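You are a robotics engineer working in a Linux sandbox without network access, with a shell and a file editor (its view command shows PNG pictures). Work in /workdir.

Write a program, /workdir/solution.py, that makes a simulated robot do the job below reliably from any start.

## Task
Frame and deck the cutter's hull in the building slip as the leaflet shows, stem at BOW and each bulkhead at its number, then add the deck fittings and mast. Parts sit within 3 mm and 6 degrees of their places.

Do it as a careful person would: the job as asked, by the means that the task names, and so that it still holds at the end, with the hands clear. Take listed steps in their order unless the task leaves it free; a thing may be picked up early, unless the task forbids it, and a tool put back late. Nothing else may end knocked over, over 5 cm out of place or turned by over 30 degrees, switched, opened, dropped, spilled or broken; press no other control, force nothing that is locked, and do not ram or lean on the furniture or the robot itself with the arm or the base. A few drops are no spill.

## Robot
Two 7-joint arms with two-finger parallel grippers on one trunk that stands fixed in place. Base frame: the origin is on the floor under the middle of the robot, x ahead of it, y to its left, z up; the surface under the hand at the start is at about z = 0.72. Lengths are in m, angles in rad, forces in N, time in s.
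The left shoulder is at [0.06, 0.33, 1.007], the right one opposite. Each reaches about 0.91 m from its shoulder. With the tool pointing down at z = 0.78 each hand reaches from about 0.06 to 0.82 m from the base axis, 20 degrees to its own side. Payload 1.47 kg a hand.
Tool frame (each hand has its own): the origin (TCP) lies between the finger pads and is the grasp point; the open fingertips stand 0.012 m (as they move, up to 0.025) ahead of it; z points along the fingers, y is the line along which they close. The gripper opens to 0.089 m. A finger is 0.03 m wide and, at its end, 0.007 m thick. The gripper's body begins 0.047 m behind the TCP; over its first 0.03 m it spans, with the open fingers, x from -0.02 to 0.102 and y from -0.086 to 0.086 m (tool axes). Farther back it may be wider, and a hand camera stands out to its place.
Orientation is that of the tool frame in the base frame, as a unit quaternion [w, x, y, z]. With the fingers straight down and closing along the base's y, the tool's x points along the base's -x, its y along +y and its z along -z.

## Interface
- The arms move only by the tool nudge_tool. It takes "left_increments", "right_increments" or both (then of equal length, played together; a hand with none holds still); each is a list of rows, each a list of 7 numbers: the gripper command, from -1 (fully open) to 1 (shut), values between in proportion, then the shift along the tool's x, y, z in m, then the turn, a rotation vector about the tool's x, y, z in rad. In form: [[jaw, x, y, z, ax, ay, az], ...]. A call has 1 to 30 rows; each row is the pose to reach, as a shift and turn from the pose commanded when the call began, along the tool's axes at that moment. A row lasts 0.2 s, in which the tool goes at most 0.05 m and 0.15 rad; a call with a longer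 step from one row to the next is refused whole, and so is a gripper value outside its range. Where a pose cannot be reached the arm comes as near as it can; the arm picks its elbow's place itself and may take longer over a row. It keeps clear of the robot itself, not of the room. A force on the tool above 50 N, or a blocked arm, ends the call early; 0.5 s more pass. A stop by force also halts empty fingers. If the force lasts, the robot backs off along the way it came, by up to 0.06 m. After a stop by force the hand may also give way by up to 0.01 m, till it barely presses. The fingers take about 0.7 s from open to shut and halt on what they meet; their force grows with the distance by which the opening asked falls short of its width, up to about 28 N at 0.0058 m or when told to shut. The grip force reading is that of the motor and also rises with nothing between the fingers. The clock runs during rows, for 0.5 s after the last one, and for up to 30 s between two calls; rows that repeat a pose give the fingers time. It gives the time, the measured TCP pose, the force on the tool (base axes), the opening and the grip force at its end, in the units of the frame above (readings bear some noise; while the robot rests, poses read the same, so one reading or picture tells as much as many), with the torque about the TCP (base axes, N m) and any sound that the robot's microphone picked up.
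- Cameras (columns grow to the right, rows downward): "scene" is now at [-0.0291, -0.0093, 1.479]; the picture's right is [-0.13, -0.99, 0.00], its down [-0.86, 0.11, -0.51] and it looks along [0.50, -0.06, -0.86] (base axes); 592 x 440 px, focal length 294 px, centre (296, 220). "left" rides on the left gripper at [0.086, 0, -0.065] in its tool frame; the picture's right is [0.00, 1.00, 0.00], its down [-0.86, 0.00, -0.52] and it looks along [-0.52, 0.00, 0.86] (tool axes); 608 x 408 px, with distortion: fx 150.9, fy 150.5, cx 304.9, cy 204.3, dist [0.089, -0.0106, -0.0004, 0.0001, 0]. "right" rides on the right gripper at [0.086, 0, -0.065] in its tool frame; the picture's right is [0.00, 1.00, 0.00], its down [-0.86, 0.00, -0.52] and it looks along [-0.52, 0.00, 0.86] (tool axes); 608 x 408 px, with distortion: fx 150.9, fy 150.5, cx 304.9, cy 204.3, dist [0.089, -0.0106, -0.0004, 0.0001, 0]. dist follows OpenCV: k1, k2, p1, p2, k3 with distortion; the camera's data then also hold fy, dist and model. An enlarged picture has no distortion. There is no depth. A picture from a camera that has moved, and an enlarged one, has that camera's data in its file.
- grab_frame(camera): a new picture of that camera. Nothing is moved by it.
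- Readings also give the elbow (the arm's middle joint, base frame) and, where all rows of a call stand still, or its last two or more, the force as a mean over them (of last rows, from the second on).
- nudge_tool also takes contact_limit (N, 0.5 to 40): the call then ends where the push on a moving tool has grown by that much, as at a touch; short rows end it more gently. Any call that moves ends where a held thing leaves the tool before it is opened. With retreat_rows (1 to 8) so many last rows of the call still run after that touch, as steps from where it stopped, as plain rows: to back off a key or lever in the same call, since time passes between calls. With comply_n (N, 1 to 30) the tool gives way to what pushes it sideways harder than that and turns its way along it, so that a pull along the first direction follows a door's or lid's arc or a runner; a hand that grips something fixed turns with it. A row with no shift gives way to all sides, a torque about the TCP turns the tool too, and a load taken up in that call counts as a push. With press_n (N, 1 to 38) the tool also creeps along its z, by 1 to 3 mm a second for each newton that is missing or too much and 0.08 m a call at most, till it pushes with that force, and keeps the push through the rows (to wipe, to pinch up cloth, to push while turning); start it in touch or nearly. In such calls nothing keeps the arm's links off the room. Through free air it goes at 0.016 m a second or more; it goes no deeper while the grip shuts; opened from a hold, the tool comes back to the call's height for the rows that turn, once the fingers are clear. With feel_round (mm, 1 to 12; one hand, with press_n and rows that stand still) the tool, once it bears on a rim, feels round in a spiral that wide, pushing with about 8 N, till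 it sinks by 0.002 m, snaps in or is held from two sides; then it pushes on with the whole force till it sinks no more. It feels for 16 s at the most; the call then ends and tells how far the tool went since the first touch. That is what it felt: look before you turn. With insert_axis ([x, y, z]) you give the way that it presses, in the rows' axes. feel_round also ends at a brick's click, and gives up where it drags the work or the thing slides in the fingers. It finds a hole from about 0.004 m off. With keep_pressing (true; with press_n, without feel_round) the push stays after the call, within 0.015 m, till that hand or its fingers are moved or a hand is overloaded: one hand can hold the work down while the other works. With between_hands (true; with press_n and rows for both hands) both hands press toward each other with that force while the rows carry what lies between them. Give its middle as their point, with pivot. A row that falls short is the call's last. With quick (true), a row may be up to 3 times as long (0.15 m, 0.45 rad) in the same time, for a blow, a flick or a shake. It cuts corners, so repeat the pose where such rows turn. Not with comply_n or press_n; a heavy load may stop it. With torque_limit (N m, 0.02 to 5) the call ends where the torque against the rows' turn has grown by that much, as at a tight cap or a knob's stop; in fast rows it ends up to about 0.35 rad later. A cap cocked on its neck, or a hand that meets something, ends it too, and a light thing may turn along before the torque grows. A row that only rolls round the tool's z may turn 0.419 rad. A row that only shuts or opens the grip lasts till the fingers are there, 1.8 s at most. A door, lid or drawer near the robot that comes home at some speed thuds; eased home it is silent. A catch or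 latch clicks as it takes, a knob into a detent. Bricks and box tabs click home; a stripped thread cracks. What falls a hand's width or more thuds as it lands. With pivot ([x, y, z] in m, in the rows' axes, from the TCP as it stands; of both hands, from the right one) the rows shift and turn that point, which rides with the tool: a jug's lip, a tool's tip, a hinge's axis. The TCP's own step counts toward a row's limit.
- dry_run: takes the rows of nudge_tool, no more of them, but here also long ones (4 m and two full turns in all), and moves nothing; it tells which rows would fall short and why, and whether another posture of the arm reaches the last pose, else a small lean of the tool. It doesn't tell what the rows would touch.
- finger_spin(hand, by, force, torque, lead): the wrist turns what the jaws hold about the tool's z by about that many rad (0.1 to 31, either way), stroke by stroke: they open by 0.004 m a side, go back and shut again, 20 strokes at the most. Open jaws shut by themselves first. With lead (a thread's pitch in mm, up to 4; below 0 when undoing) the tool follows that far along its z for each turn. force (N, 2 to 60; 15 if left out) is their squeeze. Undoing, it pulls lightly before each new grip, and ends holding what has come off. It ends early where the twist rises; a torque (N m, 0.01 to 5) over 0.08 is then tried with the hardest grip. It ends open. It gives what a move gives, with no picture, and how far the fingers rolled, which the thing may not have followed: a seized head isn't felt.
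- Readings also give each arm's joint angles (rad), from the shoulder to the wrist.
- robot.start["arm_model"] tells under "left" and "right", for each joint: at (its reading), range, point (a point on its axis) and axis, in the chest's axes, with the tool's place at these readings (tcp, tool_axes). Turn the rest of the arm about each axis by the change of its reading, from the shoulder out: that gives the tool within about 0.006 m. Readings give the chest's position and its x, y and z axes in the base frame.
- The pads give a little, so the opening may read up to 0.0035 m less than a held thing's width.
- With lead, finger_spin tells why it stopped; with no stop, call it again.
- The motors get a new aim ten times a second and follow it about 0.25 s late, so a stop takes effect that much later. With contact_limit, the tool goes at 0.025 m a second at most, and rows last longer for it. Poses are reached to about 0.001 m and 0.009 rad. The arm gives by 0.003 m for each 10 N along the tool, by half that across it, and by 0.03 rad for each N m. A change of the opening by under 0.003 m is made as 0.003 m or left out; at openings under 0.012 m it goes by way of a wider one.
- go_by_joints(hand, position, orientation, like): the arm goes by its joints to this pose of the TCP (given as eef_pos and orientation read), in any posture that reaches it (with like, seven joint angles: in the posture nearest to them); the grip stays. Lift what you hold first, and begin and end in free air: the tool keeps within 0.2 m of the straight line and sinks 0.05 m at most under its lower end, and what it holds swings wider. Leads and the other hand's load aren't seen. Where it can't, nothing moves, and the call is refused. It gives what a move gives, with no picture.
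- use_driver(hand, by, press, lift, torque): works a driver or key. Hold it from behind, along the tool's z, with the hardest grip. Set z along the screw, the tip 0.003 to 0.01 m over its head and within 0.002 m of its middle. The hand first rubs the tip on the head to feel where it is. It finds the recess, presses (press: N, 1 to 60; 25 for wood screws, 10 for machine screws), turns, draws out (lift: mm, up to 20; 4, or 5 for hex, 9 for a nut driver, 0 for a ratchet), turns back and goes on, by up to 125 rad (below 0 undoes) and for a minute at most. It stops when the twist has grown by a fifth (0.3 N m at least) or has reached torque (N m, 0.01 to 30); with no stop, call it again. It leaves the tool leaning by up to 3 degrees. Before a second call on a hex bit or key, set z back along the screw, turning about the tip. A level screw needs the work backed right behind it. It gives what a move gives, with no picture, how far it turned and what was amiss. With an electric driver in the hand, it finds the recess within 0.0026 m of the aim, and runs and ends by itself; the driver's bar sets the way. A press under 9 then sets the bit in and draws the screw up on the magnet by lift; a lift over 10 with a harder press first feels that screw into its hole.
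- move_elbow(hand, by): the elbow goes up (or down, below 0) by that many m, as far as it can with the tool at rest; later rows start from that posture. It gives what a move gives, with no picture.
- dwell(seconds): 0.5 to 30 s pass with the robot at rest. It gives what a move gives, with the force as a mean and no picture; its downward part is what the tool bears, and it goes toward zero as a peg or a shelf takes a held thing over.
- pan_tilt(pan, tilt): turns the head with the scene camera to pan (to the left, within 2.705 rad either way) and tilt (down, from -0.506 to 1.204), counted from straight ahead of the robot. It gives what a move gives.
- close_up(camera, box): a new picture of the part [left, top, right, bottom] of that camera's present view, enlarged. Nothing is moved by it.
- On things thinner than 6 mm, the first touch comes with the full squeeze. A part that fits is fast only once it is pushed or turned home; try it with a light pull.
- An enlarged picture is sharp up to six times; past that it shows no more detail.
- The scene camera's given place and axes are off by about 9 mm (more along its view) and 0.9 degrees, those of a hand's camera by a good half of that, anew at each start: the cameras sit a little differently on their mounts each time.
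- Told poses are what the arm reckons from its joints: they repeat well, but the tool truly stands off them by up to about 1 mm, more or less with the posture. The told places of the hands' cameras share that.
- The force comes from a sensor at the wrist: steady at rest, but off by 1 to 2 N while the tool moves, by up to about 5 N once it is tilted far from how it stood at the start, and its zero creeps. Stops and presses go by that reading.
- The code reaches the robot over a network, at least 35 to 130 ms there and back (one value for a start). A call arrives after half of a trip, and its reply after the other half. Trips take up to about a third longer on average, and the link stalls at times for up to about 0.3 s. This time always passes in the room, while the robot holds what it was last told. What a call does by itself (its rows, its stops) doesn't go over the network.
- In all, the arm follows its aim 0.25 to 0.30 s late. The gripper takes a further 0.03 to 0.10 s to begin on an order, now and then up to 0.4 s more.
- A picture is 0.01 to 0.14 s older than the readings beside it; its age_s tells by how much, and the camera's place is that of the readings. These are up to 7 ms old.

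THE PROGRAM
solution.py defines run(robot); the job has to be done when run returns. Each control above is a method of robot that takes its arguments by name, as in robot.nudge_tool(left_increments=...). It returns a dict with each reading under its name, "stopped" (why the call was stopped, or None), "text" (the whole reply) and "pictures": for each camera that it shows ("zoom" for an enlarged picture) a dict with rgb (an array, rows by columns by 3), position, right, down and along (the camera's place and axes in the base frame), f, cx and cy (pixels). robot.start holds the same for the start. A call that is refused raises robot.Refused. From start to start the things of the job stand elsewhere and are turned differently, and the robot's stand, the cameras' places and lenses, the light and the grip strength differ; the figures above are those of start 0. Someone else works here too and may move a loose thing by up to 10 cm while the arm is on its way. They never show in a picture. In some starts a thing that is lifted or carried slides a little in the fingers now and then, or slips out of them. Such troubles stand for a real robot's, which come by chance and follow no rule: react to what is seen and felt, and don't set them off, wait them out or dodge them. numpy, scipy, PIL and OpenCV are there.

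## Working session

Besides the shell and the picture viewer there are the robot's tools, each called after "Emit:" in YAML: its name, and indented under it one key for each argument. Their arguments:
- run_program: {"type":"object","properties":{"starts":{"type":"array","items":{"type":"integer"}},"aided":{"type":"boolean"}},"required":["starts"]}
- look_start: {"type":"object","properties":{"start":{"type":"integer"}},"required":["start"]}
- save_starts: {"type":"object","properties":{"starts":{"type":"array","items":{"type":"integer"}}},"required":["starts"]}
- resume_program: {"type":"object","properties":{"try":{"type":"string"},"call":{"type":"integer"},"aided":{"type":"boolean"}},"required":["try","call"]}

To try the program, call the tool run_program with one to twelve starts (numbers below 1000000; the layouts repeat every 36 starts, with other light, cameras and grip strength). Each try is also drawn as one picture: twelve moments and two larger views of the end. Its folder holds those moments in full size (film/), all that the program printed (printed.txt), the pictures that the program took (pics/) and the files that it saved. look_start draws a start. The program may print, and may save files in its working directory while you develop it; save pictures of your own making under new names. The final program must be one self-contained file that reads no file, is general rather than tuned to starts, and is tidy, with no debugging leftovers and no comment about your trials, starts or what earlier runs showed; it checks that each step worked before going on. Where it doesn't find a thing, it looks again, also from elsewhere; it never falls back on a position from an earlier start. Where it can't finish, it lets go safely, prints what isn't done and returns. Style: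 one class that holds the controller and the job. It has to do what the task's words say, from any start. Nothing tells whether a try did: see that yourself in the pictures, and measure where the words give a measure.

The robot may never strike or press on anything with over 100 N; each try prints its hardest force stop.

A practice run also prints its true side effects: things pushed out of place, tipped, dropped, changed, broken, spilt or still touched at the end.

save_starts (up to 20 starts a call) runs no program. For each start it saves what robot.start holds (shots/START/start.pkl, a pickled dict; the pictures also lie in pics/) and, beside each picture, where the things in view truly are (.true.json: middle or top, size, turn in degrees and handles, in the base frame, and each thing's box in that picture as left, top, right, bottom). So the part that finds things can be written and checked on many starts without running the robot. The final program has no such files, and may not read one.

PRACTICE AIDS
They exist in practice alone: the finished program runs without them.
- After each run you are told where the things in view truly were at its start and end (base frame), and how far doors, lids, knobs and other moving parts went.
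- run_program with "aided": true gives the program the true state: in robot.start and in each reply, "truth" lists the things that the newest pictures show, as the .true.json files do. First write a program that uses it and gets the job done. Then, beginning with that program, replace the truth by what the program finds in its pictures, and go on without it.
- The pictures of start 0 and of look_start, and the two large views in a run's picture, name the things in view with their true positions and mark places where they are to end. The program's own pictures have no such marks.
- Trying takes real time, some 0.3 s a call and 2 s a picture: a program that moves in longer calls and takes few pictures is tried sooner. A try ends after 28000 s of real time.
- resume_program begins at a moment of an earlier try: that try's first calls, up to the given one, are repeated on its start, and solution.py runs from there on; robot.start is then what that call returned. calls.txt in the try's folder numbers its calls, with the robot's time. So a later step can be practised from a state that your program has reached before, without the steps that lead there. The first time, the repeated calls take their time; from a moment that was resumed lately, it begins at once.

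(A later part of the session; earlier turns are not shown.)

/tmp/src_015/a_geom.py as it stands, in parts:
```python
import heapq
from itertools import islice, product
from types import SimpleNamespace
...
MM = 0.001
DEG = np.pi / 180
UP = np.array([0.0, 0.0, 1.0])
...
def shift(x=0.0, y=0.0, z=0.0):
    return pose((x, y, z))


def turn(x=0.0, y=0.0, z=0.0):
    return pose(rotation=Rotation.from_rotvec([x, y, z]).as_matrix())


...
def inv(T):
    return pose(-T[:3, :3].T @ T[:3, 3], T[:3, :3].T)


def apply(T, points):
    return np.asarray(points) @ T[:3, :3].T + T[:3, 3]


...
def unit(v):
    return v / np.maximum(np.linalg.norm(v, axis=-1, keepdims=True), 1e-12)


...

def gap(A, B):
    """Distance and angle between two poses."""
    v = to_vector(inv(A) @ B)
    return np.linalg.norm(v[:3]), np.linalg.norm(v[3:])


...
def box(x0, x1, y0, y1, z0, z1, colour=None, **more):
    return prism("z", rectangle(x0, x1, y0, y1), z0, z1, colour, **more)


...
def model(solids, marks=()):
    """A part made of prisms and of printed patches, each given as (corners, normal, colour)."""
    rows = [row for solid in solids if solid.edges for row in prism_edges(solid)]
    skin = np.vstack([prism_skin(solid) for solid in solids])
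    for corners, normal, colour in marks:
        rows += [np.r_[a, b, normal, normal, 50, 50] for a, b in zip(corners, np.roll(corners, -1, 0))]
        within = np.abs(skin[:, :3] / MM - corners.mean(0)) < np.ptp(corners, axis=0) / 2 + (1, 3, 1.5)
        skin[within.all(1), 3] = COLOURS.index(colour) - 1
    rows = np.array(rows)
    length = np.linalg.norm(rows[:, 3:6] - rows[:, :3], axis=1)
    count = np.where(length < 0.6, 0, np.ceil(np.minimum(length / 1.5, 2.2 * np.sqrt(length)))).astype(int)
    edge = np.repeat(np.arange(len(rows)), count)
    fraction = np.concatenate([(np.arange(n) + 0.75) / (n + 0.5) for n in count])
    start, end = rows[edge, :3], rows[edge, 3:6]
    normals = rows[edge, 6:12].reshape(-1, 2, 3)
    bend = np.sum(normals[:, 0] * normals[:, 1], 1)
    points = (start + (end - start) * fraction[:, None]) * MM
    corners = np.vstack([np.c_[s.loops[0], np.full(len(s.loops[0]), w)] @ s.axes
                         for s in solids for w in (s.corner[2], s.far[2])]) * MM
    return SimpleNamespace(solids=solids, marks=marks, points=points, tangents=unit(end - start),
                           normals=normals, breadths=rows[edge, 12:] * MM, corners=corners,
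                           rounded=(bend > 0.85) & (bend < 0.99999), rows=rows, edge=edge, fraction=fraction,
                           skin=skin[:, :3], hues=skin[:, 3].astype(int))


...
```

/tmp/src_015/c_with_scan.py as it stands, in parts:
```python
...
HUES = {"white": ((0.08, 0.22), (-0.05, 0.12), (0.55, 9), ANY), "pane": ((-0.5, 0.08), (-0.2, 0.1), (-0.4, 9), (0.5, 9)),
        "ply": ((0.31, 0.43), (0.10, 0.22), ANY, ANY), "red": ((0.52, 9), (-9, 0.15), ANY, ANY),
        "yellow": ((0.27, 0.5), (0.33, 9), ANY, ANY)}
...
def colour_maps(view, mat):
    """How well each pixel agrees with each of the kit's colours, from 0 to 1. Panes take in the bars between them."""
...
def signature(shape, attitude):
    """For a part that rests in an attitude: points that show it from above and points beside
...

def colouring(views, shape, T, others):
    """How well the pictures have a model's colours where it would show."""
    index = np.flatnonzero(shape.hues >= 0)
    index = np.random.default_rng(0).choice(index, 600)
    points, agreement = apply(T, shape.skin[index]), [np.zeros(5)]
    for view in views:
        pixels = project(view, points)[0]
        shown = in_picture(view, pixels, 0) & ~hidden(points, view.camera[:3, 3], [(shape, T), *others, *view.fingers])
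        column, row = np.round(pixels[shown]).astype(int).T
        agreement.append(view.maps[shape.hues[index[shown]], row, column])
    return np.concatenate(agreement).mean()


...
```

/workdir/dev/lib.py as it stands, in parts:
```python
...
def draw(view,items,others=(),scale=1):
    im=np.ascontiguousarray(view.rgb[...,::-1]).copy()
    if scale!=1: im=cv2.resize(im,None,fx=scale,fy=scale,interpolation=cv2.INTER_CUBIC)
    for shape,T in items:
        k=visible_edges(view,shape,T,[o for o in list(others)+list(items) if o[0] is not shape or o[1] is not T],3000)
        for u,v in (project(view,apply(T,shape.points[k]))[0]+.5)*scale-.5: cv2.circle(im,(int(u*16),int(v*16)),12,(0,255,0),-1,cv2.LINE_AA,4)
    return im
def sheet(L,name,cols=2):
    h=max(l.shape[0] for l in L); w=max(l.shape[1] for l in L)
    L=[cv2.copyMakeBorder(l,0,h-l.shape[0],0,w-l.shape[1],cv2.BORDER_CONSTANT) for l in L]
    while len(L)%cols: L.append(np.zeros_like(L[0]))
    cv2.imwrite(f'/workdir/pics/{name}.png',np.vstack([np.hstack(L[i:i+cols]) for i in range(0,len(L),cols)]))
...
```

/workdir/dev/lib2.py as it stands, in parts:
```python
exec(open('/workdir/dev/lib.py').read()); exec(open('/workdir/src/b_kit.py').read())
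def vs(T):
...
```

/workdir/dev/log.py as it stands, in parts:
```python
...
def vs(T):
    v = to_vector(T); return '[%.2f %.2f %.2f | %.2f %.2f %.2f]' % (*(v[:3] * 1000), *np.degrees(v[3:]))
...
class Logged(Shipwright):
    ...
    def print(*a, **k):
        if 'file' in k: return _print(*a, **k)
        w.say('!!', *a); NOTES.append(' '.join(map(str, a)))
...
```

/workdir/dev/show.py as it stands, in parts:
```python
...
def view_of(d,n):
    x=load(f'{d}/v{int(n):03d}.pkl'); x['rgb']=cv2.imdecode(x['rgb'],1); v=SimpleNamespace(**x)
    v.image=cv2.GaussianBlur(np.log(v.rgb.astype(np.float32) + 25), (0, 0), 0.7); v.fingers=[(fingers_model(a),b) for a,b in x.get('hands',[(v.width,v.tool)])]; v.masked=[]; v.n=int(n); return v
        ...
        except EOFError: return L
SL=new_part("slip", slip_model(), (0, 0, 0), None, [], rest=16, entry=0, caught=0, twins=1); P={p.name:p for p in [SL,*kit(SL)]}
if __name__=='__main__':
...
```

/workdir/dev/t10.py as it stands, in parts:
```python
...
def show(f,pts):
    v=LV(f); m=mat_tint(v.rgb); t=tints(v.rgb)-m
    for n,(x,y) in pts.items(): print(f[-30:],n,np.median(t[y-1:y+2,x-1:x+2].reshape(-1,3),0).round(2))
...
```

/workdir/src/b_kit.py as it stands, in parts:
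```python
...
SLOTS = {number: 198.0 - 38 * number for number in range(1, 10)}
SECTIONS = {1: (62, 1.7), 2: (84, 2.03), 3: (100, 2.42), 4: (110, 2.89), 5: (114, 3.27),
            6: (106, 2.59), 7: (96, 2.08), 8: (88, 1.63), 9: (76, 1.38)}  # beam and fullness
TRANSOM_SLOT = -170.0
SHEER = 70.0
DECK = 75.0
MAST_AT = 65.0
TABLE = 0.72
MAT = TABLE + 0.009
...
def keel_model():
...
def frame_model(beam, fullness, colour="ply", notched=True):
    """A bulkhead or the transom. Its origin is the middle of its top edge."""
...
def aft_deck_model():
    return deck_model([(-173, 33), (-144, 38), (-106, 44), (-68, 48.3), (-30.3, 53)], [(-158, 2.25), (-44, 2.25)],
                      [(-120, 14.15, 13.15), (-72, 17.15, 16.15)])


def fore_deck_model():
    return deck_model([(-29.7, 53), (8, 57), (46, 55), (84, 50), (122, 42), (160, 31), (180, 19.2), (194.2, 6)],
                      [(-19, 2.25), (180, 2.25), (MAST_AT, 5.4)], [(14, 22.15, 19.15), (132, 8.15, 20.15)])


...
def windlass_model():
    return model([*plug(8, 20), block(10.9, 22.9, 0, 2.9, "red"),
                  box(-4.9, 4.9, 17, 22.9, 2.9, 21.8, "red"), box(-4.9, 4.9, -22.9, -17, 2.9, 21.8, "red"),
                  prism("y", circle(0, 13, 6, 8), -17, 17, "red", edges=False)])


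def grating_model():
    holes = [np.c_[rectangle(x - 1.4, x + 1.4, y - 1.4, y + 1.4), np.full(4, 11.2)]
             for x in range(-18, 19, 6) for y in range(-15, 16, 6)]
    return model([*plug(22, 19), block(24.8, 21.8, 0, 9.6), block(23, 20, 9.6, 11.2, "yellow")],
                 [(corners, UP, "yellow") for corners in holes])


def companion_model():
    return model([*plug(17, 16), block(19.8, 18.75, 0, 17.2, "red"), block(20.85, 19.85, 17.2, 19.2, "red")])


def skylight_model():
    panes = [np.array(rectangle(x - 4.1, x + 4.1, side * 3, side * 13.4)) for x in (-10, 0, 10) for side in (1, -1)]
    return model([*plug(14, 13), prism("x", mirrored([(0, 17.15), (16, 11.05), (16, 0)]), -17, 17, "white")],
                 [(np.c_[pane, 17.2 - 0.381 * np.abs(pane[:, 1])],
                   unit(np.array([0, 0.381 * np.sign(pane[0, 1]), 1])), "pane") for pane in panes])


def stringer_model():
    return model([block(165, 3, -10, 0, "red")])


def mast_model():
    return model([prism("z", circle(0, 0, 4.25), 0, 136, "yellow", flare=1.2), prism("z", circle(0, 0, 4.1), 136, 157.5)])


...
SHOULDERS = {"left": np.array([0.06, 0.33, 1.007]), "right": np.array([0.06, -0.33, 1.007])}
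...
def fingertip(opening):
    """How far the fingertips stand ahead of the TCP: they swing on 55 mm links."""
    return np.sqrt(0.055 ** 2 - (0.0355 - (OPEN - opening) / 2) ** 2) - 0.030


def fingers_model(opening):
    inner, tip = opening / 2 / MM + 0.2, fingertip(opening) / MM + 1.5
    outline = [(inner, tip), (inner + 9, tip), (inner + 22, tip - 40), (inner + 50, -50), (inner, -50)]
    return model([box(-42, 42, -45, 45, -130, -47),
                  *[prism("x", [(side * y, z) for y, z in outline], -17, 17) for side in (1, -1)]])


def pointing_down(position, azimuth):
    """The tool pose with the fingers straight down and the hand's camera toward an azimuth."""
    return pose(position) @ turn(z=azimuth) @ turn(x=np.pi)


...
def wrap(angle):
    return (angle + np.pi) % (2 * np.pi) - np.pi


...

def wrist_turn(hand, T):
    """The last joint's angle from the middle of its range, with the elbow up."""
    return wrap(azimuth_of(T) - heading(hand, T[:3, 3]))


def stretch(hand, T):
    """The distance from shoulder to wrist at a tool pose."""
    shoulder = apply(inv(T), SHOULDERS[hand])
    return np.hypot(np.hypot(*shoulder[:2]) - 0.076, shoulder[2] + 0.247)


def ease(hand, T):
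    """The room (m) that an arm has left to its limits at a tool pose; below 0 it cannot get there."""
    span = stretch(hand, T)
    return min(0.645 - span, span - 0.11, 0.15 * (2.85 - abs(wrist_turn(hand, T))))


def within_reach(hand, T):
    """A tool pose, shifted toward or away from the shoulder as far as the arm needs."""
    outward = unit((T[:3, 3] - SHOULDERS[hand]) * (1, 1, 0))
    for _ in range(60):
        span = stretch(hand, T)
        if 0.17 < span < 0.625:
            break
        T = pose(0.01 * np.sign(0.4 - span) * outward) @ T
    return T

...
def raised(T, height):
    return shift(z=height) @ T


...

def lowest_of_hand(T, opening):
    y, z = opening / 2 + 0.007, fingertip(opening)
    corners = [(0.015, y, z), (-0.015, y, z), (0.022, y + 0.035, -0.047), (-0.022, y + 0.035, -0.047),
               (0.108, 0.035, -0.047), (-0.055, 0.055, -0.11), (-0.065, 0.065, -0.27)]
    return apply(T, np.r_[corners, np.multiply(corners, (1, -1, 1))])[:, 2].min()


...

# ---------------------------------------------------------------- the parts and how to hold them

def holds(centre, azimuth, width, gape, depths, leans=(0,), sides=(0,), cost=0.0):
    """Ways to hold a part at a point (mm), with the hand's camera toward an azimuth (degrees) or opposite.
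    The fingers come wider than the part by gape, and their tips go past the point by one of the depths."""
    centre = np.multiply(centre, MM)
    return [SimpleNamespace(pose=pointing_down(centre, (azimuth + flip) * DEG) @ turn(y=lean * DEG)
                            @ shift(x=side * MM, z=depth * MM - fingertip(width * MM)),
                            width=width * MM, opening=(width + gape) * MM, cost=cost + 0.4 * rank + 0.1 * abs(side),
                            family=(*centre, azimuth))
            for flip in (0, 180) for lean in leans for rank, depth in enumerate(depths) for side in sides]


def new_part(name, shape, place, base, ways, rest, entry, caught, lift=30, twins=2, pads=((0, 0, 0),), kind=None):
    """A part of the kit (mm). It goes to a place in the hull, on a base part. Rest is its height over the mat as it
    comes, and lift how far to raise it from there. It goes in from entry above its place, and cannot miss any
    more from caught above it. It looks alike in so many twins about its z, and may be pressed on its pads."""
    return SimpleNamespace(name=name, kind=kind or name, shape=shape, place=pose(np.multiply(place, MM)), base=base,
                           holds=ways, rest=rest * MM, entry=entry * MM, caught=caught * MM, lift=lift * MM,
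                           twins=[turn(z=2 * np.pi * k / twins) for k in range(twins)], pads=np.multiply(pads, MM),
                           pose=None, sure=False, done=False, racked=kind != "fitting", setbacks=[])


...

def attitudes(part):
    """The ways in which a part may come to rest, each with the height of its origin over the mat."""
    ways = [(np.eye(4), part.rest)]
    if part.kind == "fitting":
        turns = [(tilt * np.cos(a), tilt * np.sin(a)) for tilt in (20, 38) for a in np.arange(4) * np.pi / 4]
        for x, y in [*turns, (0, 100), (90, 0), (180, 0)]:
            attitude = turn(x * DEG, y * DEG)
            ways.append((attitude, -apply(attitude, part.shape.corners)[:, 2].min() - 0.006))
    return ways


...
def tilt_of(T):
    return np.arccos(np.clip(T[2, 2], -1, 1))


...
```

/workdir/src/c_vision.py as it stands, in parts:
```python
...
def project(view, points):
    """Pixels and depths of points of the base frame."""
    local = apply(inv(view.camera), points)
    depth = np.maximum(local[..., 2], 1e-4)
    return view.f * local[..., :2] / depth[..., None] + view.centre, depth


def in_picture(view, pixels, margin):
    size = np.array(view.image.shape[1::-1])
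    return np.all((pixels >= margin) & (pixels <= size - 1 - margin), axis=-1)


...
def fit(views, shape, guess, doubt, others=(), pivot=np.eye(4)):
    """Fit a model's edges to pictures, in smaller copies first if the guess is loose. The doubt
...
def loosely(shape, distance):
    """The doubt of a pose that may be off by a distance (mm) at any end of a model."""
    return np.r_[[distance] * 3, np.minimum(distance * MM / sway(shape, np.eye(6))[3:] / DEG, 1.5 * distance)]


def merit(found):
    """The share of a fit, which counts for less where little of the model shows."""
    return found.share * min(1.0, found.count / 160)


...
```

View /workdir/pics/m.png

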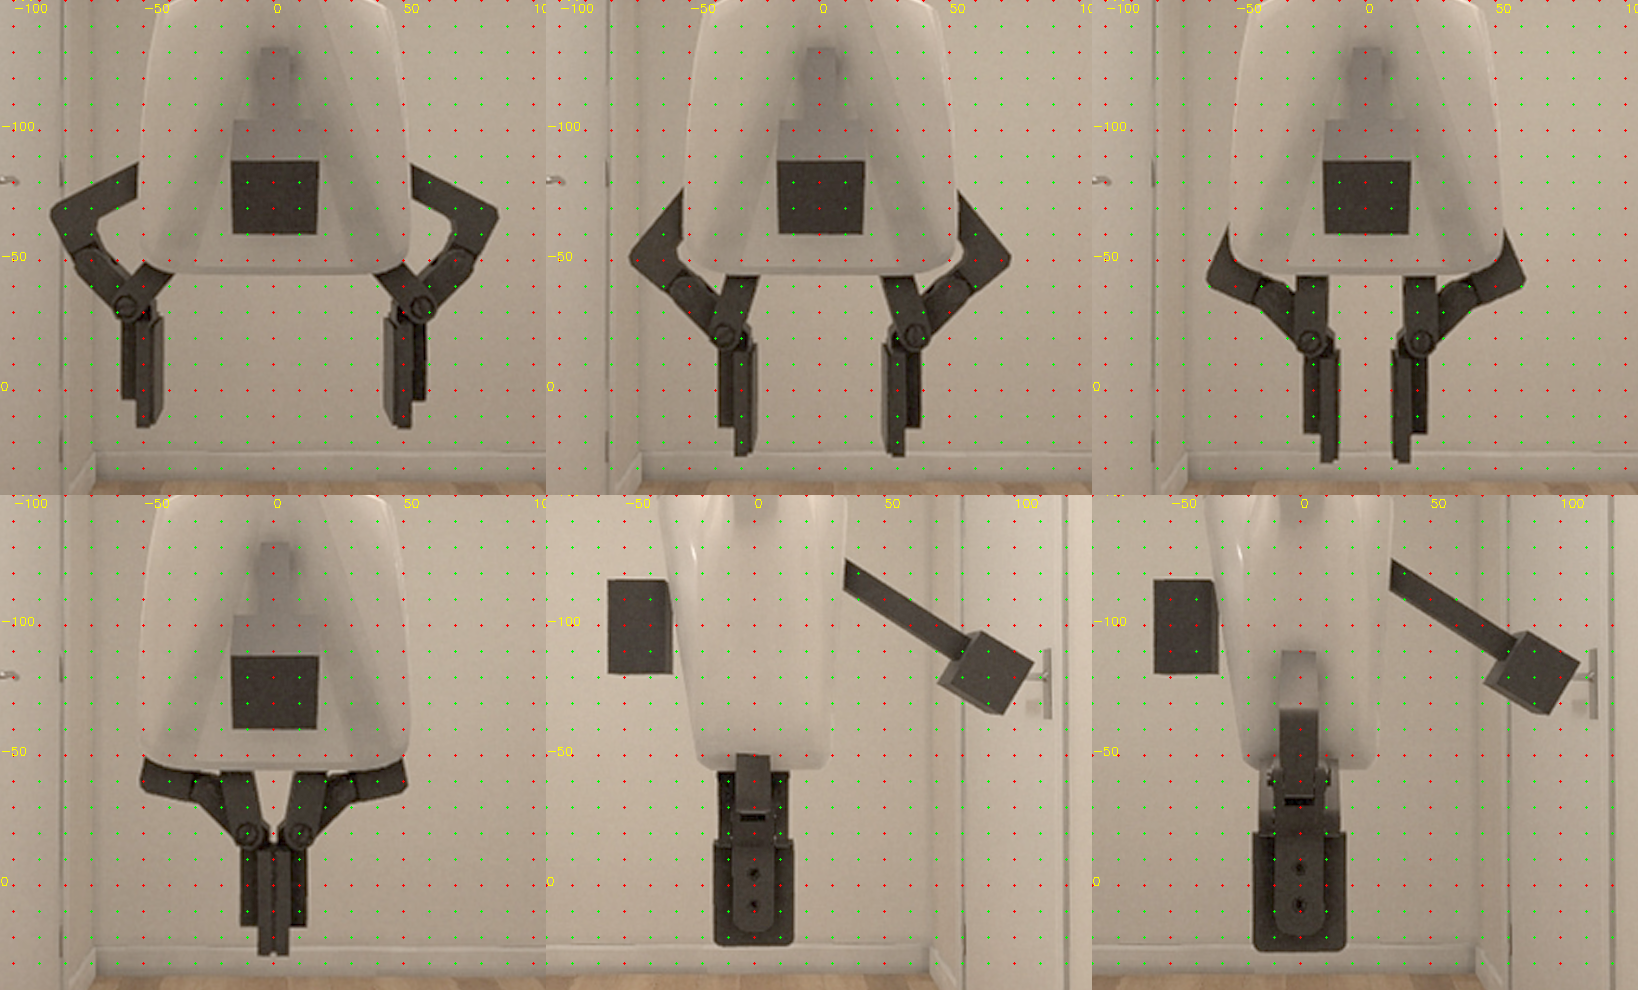

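```bash
cd /workdir && cp -r src /tmp/src_017
python3 - <<'EOF'
import re
p='/workdir/src/b_kit.py'; s=open(p).read()
a=s.index('def fingers_model'); b=s.index('def pointing_down')
s=s[:a]+'''@cache
def hand_boxes(opening):
    """A hand as boxes in its tool frame, each a low and a high corner: a finger from its tip on,
    the body, the wrist, the camera, and the other finger."""
    inner, tip = opening / 2 / MM, fingertip(opening) / MM
    finger = np.array([((-half, inner, tip - end), (half, inner + thickness, tip - start))
                       for half, thickness, start, end in ((15.5, 7, 0, 42), (9, 14, 10, 25), (9, 20, 25, 40),
                                                           (15, 30, 40, 57), (15, 53, 57, 100))])
    trunk = [((-27, -53, -80), (27, 53, -45)), ((-58, -55, -270), (45, 55, -80)), ((35, -16, -125), (109, 16, -62))]
    return np.r_[finger, trunk, np.sort(finger * (1, -1, 1), axis=1)] * MM


@cache
def hand_points(opening, count=5):
    steps = np.array(list(product(np.linspace(0, 1, count), repeat=3)))
    return np.vstack([low + steps * (high - low) for low, high in hand_boxes(opening)])


def hand_model(opening):
    """What of a hand may hide something from a camera."""
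    boxes = np.delete(hand_boxes(opening + 0.002), 7, 0) / MM + np.array([[-1], [1]]) * (1.5, 0.9, 1.5)
    return SimpleNamespace(solids=[box(*corners.T.ravel()) for corners in boxes])


'''+s[b:]
a=s.index('def wrist_turn'); b=s.index('def stretch')
s=s[:a]+'''def wrist_angles(hand, T):
    """About how far the last three joints are from straight at a tool pose, with the elbow up."""
    forearm = unit(apply(T, (0, 0, -0.247)) - SHOULDERS[hand] - 0.3 * UP)
    x, y, z = forearm @ T[:3, :3]
    sideways = forearm[0] * T[1, 2] - forearm[1] * T[0, 2]
    return np.arctan2(sideways, z * forearm[2] - T[2, 2]), np.arctan2(np.hypot(x, y), z), np.arctan2(y, x)


def wrist_turn(hand, T):
    return wrist_angles(hand, T)[2]


'''+s[b:]
s=s.replace('''    span = stretch(hand, T)
    return min(0.645 - span, span - 0.11, 0.15 * (2.85 - abs(wrist_turn(hand, T))))
''','''    span = stretch(hand, T)
    roll, bend, twist = np.abs(wrist_angles(hand, T))
    return min(0.645 - span, span - 0.11, 0.15 * min(2.3 - roll, bend - 0.15, 2.2 - bend, 2.85 - twist))


def strain(hand, T, rise=0.0):
    """What it costs an arm to hold its tool at a pose and up to a height over it."""
    lean = np.pi - tilt_of(T)
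    slack = min(ease(hand, T), ease(hand, raised(T, rise)))
    if slack < 0:
        return np.inf
    return lean + 2 * lean ** 2 + 50 * max(0, 0.04 - slack) + 0.1 * abs(wrist_turn(hand, T))
''')
a=s.index('def lowest_of_hand'); b=s.index('# ---------------------------------------------------------------- the parts and how')
s=s[:a]+'''def withdrawn(T, distance):
    return T @ shift(z=-distance)


def lowest_of_hand(T, opening):
    return np.min(hand_points(opening, 2) @ T[2, :3]) + T[2, 3]


def room(T, opening, points, most=0.02):
    """How far the nearest of some points is from a hand, up to a most."""
    points = apply(inv(T), points[points @ T[:3, 2] < T[:3, 3] @ T[:3, 2] + fingertip(opening) + most])
    points[:, 1] = np.abs(points[:, 1])
    x, y, z = points[np.maximum(np.abs(points[:, 0]), points[:, 1]) < 0.11 + most].T
    return min(np.max([low[0] - x, x - high[0], low[1] - y, y - high[1], low[2] - z, z - high[2]], 0).min(initial=most)
               for low, high in hand_boxes(opening)[:8])


def line(hand, start, goal, step=0.04, twist=0.13):
    """Tool poses along a straight line; the wrist turns the way round that its range allows."""
    tilts = [unit(np.cross(T[:3, 2], UP)) * (np.pi - tilt_of(T)) for T in (start, goal)]
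    turns = [wrist_turn(hand, T) for T in (start, goal)]
    if gap(start, goal)[1] < 0.3:
        turns[1] = turns[0] + wrap(turns[1] - turns[0])
    path, done, stride = [start], 0.0, 1 / (gap(start, goal)[0] // step + 1)
    while done < 0.99999:
        for s in np.minimum(done + stride * 0.85 ** np.arange(60), 1):
            T = pose((start + s * (goal - start))[:3, 3]) @ turn(*tilts[0] + s * (tilts[1] - tilts[0])) @ turn(x=np.pi)
            T = T @ turn(z=wrist_turn(hand, T) - turns[0] - s * (turns[1] - turns[0]))
            if gap(path[-1], T)[1] <= twist:
                break
        path, done = path + [T], s
    return path[1:]


'''+s[b:]
a=s.index('def holds('); b=s.index('def new_part')
s=s[:a]+'''def holds(centre, azimuth, width, gape, depths, leans=(0,), sides=(0,), cost=0.0, edgewise=False):
    """Ways to hold a part at a point (mm), with the hand's camera toward an azimuth (degrees) or opposite;
    edgewise, they are turned so that the fingers close along its z. The fingers come wider
    than the part by gape, and their tips go past the point by one of the depths."""
    base = pose(np.multiply(centre, MM)) @ turn(x=edgewise * np.pi / 2)
    return [SimpleNamespace(pose=base @ pointing_down((0, 0, 0), (azimuth + flip) * DEG) @ turn(y=lean * DEG)
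                            @ shift(x=side * MM, z=depth * MM - fingertip(width * MM)),
                            width=width * MM, opening=(width + gape) * MM, cost=cost + 0.4 * rank + 0.1 * abs(side),
                            family=(*centre, azimuth))
            for flip in (0, 180) for lean in leans for rank, depth in enumerate(depths) for side in sides]


def go_together(one, other):
    """Whether two hands can have a part by two holds at once."""
    return one.pose[:3, 2] @ other.pose[:3, 2] < 0.55 and all(
        room(a.pose, a.opening, apply(b.pose, hand_points(b.opening)), 0.003) > 0.0025
        for a, b in ((one, other), (other, one)))


'''+s[b:]
a=s.index('def new_part'); b=s.index('def attitudes')
s=s[:a]+'''def new_part(name, shape, place, base, ways, rest, entry=0, caught=0, lift=30, twins=2, kind=None):
    """A part of the kit (mm). It goes to a place in the hull, on a base part. Rest is its height over the mat as it
    comes, and lift how far to raise it from there. It goes in from entry above its place, and cannot miss any
    more from caught above it. It looks alike in so many twins about its z."""
    return SimpleNamespace(name=name, kind=kind or name, shape=shape, place=pose(np.multiply(place, MM)), base=base,
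                           holds=[way for way in ways if room(way.pose, way.opening, shape.skin[::7], 0.001) > 0.0005],
                           rest=rest * MM, entry=entry * MM, caught=caught * MM, lift=lift * MM,
                           twins=[turn(z=2 * np.pi * k / twins) for k in range(twins)],
                           pose=None, sure=False, done=False, racked=kind != "fitting", haunts=[], setbacks=[])


def turned_over(part):
    """A part turned half round about its length."""
    return shift(z=part.shape.corners[:, 2].min()) @ turn(x=np.pi)


def keel_part(slip):
    ways = [way for x in (10, -35, 110) for way in holds((x, 0, 58), 0, 5, 20, (16,), (0, -15, 15), cost=abs(x) / 50)]
    ways += [way for x in (27, -87, 103)
             for way in holds((x, 0, 35), 0, SHEER, 10, (6, 1.5), (0, 180), cost=abs(x) / 50, edgewise=True)]
    return new_part("keel", keel_model(), (0, 0, 0), slip, ways, rest=0, entry=20, caught=6, lift=40, twins=1)


def frame_parts(keel):
    ways = holds((0, 0, -27), 0, 54, 9, (6, 1.5), (90, -90), (0, -6, 6), edgewise=True)
    for side in (1, -1):
        ways += holds((0, side * 26, -8), 90, 5, 11, (12, 6), (0, -15, 15, -30, 30, -45, 45, -90, 90))
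        ways += holds((0, side * 31, -8), 90, 5, 11, (12,), (0, -15, 15, -30, 30), cost=1.0)
        ways += holds((0, side * 14, -36), 90, 5, 11, (10,), range(90, 271, 30), cost=1.0)
    frames = [(f"bulkhead {number}", frame_model(*SECTIONS[number]), x) for number, x in SLOTS.items()]
    frames.append(("transom", frame_model(66, 1.15, "red", notched=False), TRANSOM_SLOT))
    return [new_part(name, shape, (x, 0, SHEER), keel, ways, rest=54, entry=60, caught=20, lift=60, kind="frame")
            for name, shape, x in frames]


def stringer_parts(keel):
    ways = []
    for x in 29.3 + 38 * np.arange(-4, 3):
        ways += holds((x, 0, -3), 0, 6, 7, (3, 1.5), cost=abs(x) / 100)
        ways += holds((x, 0, -5), 0, 10, 9, (2,), (0, 180), cost=abs(x) / 100, edgewise=True)
    return [new_part(name, stringer_model(), (-2.3, y, SHEER), keel, ways, rest=18, entry=15, caught=7, kind="stringer")
            for name, y in (("port stringer", 20), ("starboard stringer", -20))]


def deck_parts(keel):
    """Decks are held by the strip between an opening and the edge."""
    decks = []
    for name, shape, x, strip, y, width, gape in (("aft deck", aft_deck_model(), -101.65, 29.65, 32.9, 33.5, 7),
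                                                  ("fore deck", fore_deck_model(), 82.25, -68.25, 38.1, 37.85, 8)):
        ways = [way for side in (1, -1) for way in holds((strip, side * y, -2), 0, width, gape, (2,))]
        ways += holds((0, 0, -2.5), 0, 5, 14, (-26,), (0, 180), cost=1.0, edgewise=True)
        decks.append(new_part(name, shape, (x, 0, DECK), keel, ways, rest=17, entry=14, caught=3, twins=1, kind="deck"))
    return decks


def fitting_parts(aft, fore):
    """Fittings are held by their sides or their ends, at one height from above and at another from below."""
    fittings = []
    for name, shape, x, deck, heights, breadth, length in (
            ("windlass", windlass_model(), 132, fore, (12, 8), 45.8, 21.8),
            ("grating", grating_model(), 14, fore, (11, 0), 43.6, 49.6),
            ("skylight", skylight_model(), -120, aft, (11, 1), 32, 34),
            ("companion", companion_model(), -72, aft, (15, 6), 39.7, 41.7)):
        ways = []
        for height, leans in zip(heights, (range(-90, 91, 15), range(105, 256, 15))):
            ways += holds((0, 0, height), 0, breadth, 14, (8, 5, 2), leans, (0, -8, 8))
            if name == "windlass":
                leans = [lean for lean in leans if abs(lean) >= 60]
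            ways += holds((0, 0, height), 90, length, 14, (8, 5, 2), leans, (0, -8, 8), cost=0.3)
        if name == "windlass":
            ways += holds((0, 0, 12), 90, 13, 14, (8, 5), (0, -15, 15), cost=2.0)
        fittings.append(new_part(name, shape, (x, 0, DECK), deck, ways, rest=4.7, entry=10, caught=2.5, kind="fitting"))
    return fittings


def mast_part(fore):
    ways = holds((0, 0, 147), 0, 8.2, 16, (9,), (0, -15, 15))
    for height, width in ((120, 8.7), (85, 9.2), (40, 9.7)):
        ways += holds((0, 0, height), 0, width, 16, (9, 2.5, -4), range(-135, 136, 15), cost=1.0)
    ways = [SimpleNamespace(**{**vars(way), "pose": turn(z=azimuth * DEG) @ way.pose})
            for way in ways for azimuth in ((0, 45, 90, 135) if way.family[2] == 147 else (0,))]
    return new_part("mast", mast_model(), (MAST_AT, 0, 40), fore, ways, rest=1.5, entry=42, caught=20, lift=35, twins=8)


def leaflet(slip):
    """The parts, in the steps in which they are to be fitted."""
    keel = keel_part(slip)
    frames, decks = frame_parts(keel), deck_parts(keel)
    return [[keel], frames[:-1], frames[-1:], stringer_parts(keel), decks, fitting_parts(*decks), [mast_part(decks[1])]]


'''+s[b:]
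open(p,'w').write(s)
p='/workdir/src/a_geom.py'; s=open(p).read()
s=s.replace("import heapq\n","from functools import cache\n")
open(p,'w').write(s)
EOF
python3 --version; sed -n '/^def attitudes/,$p' src/b_kit.py
```

```text
Python 3.13.15
def attitudes(part):
    """The ways in which a part may come to rest, each with the height of its origin over the mat."""
    ways = [(np.eye(4), part.rest)]
    if part.kind == "fitting":
        turns = [(tilt * np.cos(a), tilt * np.sin(a)) for tilt in (20, 38) for a in np.arange(4) * np.pi / 4]
        for x, y in [*turns, (0, 100), (90, 0), (180, 0)]:
            attitude = turn(x * DEG, y * DEG)
            ways.append((attitude, -apply(attitude, part.shape.corners)[:, 2].min() - 0.006))
    return ways


def look_alikes(part):
    """Turns of a part after which it looks nearly, but not quite, the same."""
    if part.kind == "fitting":
        return [np.eye(4), turn(z=np.pi / 2)]
    return [np.eye(4)] if len(part.twins) > 1 else [np.eye(4), turn(z=np.pi)]


def tilt_of(T):
    return np.arccos(np.clip(T[2, 2], -1, 1))


def nearest_twin(part, T, like):
    return min((T @ twin for twin in part.twins), key=lambda other: gap(other, like)[1])


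def dithers():
    """Small steps to all sides, in widening rings."""
    ring = np.array([(0, -1, 0), (0, 1, 0), (1, 0, 0), (-1, 0, 0), (1, -1, 0), (-1, 1, 0), (1, 1, 0), (-1, -1, 0)])
    return iter(np.r_[0.0008 * ring, 0.0016 * ring[:4]])


def sag(load):
    """How far an end of a held part may hang lower than it was last seen."""
    return 0.005 + 0.2 * np.abs(apply(load.held, load.part.shape.corners)[:, 0]).max()
```

```bash
cd /workdir && python3 - <<'EOF'
p='/workdir/src/b_kit.py'; s=open(p).read()
a=s.index('def mast_part'); b=s.index('def leaflet')
s=s[:a]+'''def mast_part(fore):
    ways = [way for azimuth in range(0, 180, 45)
            for way in holds((0, 0, 147), azimuth, 8.2, 16, (9,), (0, -15, 15, -30, 30))]
    for height, width in ((80, 9.2), (110, 8.8), (45, 9.6)):
        ways += holds((0, 0, height), 0, width, 14, (6, 2.8), (90, -90, 60, -60), cost=1.0 + abs(height - 80) / 50)
    return new_part("mast", mast_model(), (MAST_AT, 0, 40), fore, ways, rest=1.5, entry=42, caught=20, lift=35, twins=8)


'''+s[b:]
a=s.index('def turned_over'); b=s.index('def keel_part')
s=s[:a]+s[b:]
a=s.index('def attitudes'); b=s.index('def dithers')
s=s[:a]+'''def attitudes(part):
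    """The likeliest ways in which a part rests at first, each with the height of its origin over the mat."""
    ways = [(np.eye(4), part.rest)]
    if part.kind == "fitting":
        for attitude in (turn(x=20 * DEG), turn(y=100 * DEG), turn(x=90 * DEG)):
            ways.append((attitude, -apply(attitude, part.shape.corners)[:, 2].min() - 0.006))
    return ways


def rolled(part, angle):
    """A turn of a part about its length."""
    middle = part.shape.corners[:, 2].min() / 2
    return shift(z=middle) @ turn(x=angle) @ shift(z=-middle)


def look_alikes(part):
    """Turns of a part after which it looks nearly, but not quite, the same."""
    return [np.eye(4)] + {"fitting": [turn(z=np.pi / 2)], "stringer": [rolled(part, np.pi / 2)],
                          "keel": [turn(z=np.pi)], "deck": [turn(z=np.pi)]}.get(part.kind, [])


def nearest_twin(part, T, like):
    """Of the poses in which a part looks the same, the one nearest to another. A leaning mast has its y level."""
    if part.kind == "mast" and tilt_of(T) > 0.2:
        return pose(T[:3, 3]) @ turn(z=np.arctan2(T[1, 2], T[0, 2])) @ turn(y=tilt_of(T))
    if part.kind in ("stringer", "deck") and T[2, 2] < 0:
        T = T @ rolled(part, np.pi)
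    return min((T @ twin for twin in part.twins), key=lambda other: gap(other, like)[1])


def cheapest(costs, limit=30):
    """The indices of the costs under a limit, from the least on."""
    return [tuple(k) for k in np.argwhere(costs < limit)[np.argsort(costs[costs < limit], kind="stable")]]


'''+s[b:]
open(p,'w').write(s)

p='/workdir/src/a_geom.py'; s=open(p).read()
s=s.replace('''def gap(A, B):''','''def tilt_of(T):
    return np.arccos(np.clip(T[2, 2], -1, 1))


def gap(A, B):''')
s=s.replace('''skin=skin[:, :3], hues=skin[:, 3].astype(int))''','''skin=skin[:, :3], hues=skin[:, 3].astype(int), signatures=None)''')
open(p,'w').write(s)

p='/workdir/src/c_with_scan.py'; s=open(p).read()
s=s.replace('''def colouring(''','''ROUND_ABOUT = unit(np.array([v for v in product(range(-2, 3), repeat=3) if np.abs(v).max() == 2], float))


def signatures(shape):
    """A part's signatures from all round in its own axes: points and colours, by direction and by on or beside."""
    if shape.signatures is None:
        points, colours = [], []
        for direction in ROUND_ABOUT:
            attitude = pose(rotation=Rotation.align_vectors(UP, direction)[0].as_matrix())
            marks = signature(shape, attitude)
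            points.append([apply(inv(attitude), rows) for rows, _ in marks])
            colours.append([hues for _, hues in marks])
        shape.signatures = np.array(points), np.array(colours)
    return shape.signatures


def novelty(view, bodies):
    """Where a view has each colour although the known bodies should not show it there, and how far off they are."""
    cell = int(np.ceil(0.0013 * view.f / max(view.camera[2, 3] - MAT - 0.09, 0.05)))
    front = np.full(np.array(view.image.shape[:2]) // cell + 1, 80000)
    for shape, T in bodies:
        pixels, depth = project(view, apply(T, shape.skin))
        seen = in_picture(view, pixels, 0) & (depth > 0.02)
        column, row = (pixels[seen] // cell).astype(int).T
        np.minimum.at(front, (row, column), (depth[seen] / MM).astype(int) * 8 + shape.hues[seen] + 1)
    front = front.repeat(cell, 0).repeat(cell, 1)[:view.image.shape[0], :view.image.shape[1]]
    expected = [cv2.dilate(np.uint8(front % 8 == k + 1), np.ones((2 * cell + 1,) * 2)) for k in range(len(HUES))]
    return view.maps * (1 - np.array(expected)), front // 8 * MM


def evidence(views, shape, turns, places, count):
    """How much the views speak for a part at some poses, given as rotation matrices and places of its origin."""
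    points, colours = signatures(shape)
    total, weight = 0, 0.5
    for view in views:
        sight = np.einsum("nij,ni->nj", turns, view.camera[:3, 3] - places) - shape.corners.mean(0)
        side = np.argmax(sight @ ROUND_ABOUT.T, 1)
        world = points[side, :, :count] @ turns.transpose(0, 2, 1)[:, None] + places[:, None, None]
        pixels, depth = project(view, world)
        seen = in_picture(view, pixels, 0)
        column, row = np.moveaxis((pixels * seen[..., None] + 0.5).astype(int), -1, 0)
        index = colours[side, :, :count], row, column
        shown = seen & (depth < view.depths[row, column] + 0.006)
        new = view.novel[index] * shown
        total = total + np.mean(new[:, 0] + (0.5 * view.maps[index] - 0.3)[:, 0] * shown[:, 0] - new[:, 1], 1)
        weight = weight + seen[:, 0].mean(1)
    return total / weight


def hunt(views, shape, others, hints, area, draws=150000, keep=6):
    """The poses within an area at which some views best show a part that may lie anyhow and on anything.
    It may well be turned as in one of some hints."""
    random = np.random.default_rng(0)
    points, colours = signatures(shape)
    middle = shape.corners.mean(0)
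    extremes = shape.corners[np.unique(np.argmax(ROUND_ABOUT @ shape.corners.T, 1))]
    faces = Rotation.create_group("O")
    for view in views:
        view.novel, view.depths = novelty(view, others)

    def rate(turns, places, count):
        centres = places + turns @ middle
        astray = np.linalg.norm(centres[:, :2] - np.clip(centres[:, :2], *area), axis=1)
        sunk = np.maximum(TABLE - 0.002 - (turns[:, 2] @ extremes.T).min(1) - places[:, 2], 0)
        return evidence(views, shape, turns, places, count) - 5 * astray - 30 * sunk

    found = []
    for view in views * (draws // len(views) // 10000 + 1):
        flat = Rotation.from_rotvec(np.outer(random.uniform(0, 7, 5000), UP)) * faces[random.integers(24, size=5000)]
        near = Rotation.from_matrix(np.resize([T[:3, :3] for T in hints] or [np.eye(3)], (1500, 3, 3)))
        turns = Rotation.concatenate([flat, near, Rotation.random(3500, random)])
        turns = (turns * Rotation.from_rotvec(random.normal(size=(10000, 3)) * random.uniform(0, 0.2, (10000, 1))))
        turns = turns.as_matrix()
        side = np.argmax(turns[:, 2] @ ROUND_ABOUT.T, 1)
        pick = random.integers(points.shape[2], size=len(turns))
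        anchors = np.einsum("nij,nj->ni", turns, points[side, 0, pick])
        pixels = np.zeros((len(turns), 2))
        for colour in np.unique(colours):
            odds = cv2.blur(view.novel[colour], (5, 5)).ravel().astype(float) ** 2 + 1e-9
            rows = colours[side, 0, pick] == colour
            drawn = random.choice(len(odds), rows.sum(), p=odds / odds.sum())
            pixels[rows] = np.transpose(np.divmod(drawn, view.novel.shape[2])[::-1])
        rays = np.c_[(pixels - view.centre) / view.f, np.ones(len(pixels))] @ view.camera[:3, :3].T
        heights = MAT + np.maximum(random.uniform(-0.07, 0.09, len(turns)), 0) - (turns[:, 2] @ extremes.T).min(1)
        eye = view.camera[:3, 3]
        places = eye + rays * ((heights + anchors[:, 2] - eye[2]) / np.minimum(rays[:, 2], -0.1))[:, None] - anchors
        good = np.argsort(-rate(turns, places, 14))[:150]
        found.append((turns[good], places[good]))
    turns, places = (np.concatenate(rows) for rows in zip(*found))
    for step, most in ((12, 60), (10, 50), (8, 40), (6, 30), (5, 25), (4, 20), (3, 15), (2, 12), (1.5, 12), (0, keep)):
        order, leaders = np.argsort(-rate(turns, places, 40 if step > 5 else 100)), []
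        corners = extremes @ turns.transpose(0, 2, 1) + places[:, None]
        while len(order) and len(leaders) < most:
            leaders.append(order[0])
            order = order[np.linalg.norm(corners[order] - corners[order[0]], axis=2).mean(1) > 0.012]
        copies = np.repeat(leaders, 100 if step else 1)
        jitter = random.normal(size=(len(copies), 6)) * random.random((len(copies), 6)) * loosely(shape, step)
        jitter[::100] = 0
        centres = places[copies] + turns[copies] @ middle + jitter[:, :3] * MM
        turns = turns[copies] @ Rotation.from_rotvec(jitter[:, 3:] * DEG).as_matrix()
        places = centres - turns @ middle
    return [pose(place, rotation) for place, rotation in zip(places, turns)]


def colouring(''')
open(p,'w').write(s)
EOF
cat > dev/t25.py <<'EOF'
exec(open('/workdir/dev/show.py').read().split("if __name__")[0])
# t25.py run part n n n : hunt on saved views
d=glob.glob('/workdir/runs/'+sys.argv[1])[0]; part=P[sys.argv[2]]; V=[view_of(d,n) for n in sys.argv[3:]]
for v in V: v.maps=colour_maps(v,v.mat)
others=[(P[k].shape,T) for k,T in V[0].poses.items() if T is not None and k!=part.name]
t=time.time(); signatures(part.shape); print('sig',time.time()-t); t=time.time()
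H=hunt(V,part.shape,others,[],((0,-1),(1,1))); print('hunt',time.time()-t); R=[]
for T in H:
    e=evidence(V,part.shape,T[None,:3,:3],T[None,:3,3],100)[0]
    for way in look_alikes(part):
        f=fit(V,part.shape,T@way,loosely(part.shape,4),others); c=colouring(V,part.shape,f.pose,others)
        e2=evidence(V,part.shape,f.pose[None,:3,:3],f.pose[None,:3,3],100)[0]
        print('%.2f'%e,vs(T),'->',vs(f.pose),'tilt %.0f'%np.degrees(tilt_of(f.pose)),'sh %.2f/%.2f n %d col %.2f ev %.2f'%(f.share,f.worst,f.count,c,e2)); R.append((merit(f)+.4*c,len(R),f.pose))
print('all',time.time()-t)
T=max(R)[2]; sheet([draw(v,[(part.shape,T)],others) for v in V[:3]]+[np.uint8(255*v.novel[[2,3,4]].transpose(1,2,0)) for v in V[:3]],'m',3)
EOF
sed -i 's/fingers_model/hand_model/g' dev/*.py; sed -i 's/P={p.name:p for p in \[SL,\*kit(SL)\]}/P={p.name:p for p in [SL,*sum(leaflet(SL),[])]}/' dev/show.py
export OMP_NUM_THREADS=1; time python3 dev/t25.py 017_start8 companion 72 73 74
```

```text
sig 0.48891305923461914
hunt 3.941803216934204
0.87 [303.61 -151.29 743.45 | 165.63 -60.45 -7.91] -> [304.69 -149.55 747.72 | 167.04 -59.32 1.80] tilt 177 sh 0.52/0.46 n 529 col 0.71 ev 0.78
0.87 [303.61 -151.29 743.45 | 165.63 -60.45 -7.91] -> [304.83 -149.61 749.68 | 76.52 -162.29 0.08] tilt 179 sh 0.80/0.73 n 564 col 0.82 ev 0.68
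0.82 [303.53 -151.23 745.44 | -58.61 -165.61 0.49] -> [304.71 -149.55 747.67 | 59.74 168.50 -3.54] tilt 177 sh 0.54/0.46 n 530 col 0.78 ev 0.78
0.82 [303.53 -151.23 745.44 | -58.61 -165.61 0.49] -> [304.82 -149.61 749.68 | 162.71 76.72 -0.88] tilt 179 sh 0.81/0.75 n 568 col 0.85 ev 0.66
0.74 [303.40 -152.12 745.68 | -75.35 157.25 3.17] -> [304.82 -149.62 749.67 | 76.58 -162.34 0.24] tilt 179 sh 0.81/0.74 n 569 col 0.82 ev 0.68
0.74 [303.40 -152.12 745.68 | -75.35 157.25 3.17] -> [304.68 -149.39 747.93 | 58.42 167.84 -3.97] tilt 177 sh 0.54/0.50 n 539 col 0.77 ev 0.80
0.73 [305.04 -149.77 748.86 | 161.23 78.71 -8.78] -> [304.82 -149.61 749.69 | 162.69 76.70 -0.85] tilt 179 sh 0.80/0.73 n 567 col 0.84 ev 0.65
0.73 [305.04 -149.77 748.86 | 161.23 78.71 -8.78] -> [304.75 -149.40 747.96 | 167.39 -58.57 2.90] tilt 177 sh 0.54/0.50 n 527 col 0.72 ev 0.78
0.71 [300.63 -152.19 745.22 | -151.86 -68.94 -36.45] -> [304.80 -149.64 749.62 | 162.70 76.71 -0.62] tilt 180 sh 0.80/0.75 n 569 col 0.84 ev 0.65
0.71 [300.63 -152.19 745.22 | -151.86 -68.94 -36.45] -> [303.00 -151.51 747.43 | -167.14 59.35 -4.07] tilt 176 sh 0.51/0.45 n 552 col 0.72 ev 0.71
0.71 [297.97 -151.65 738.59 | -162.02 -73.05 1.74] -> [304.81 -149.63 749.64 | 162.71 76.72 -0.84] tilt 179 sh 0.81/0.74 n 569 col 0.85 ev 0.66
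0.71 [297.97 -151.65 738.59 | -162.02 -73.05 1.74] -> [304.59 -149.68 747.41 | 167.47 -60.07 1.54] tilt 178 sh 0.55/0.47 n 537 col 0.71 ev 0.77
all 9.60673713684082
real	0m12.947s
user	0m12.291s
sys	0m0.476s
```

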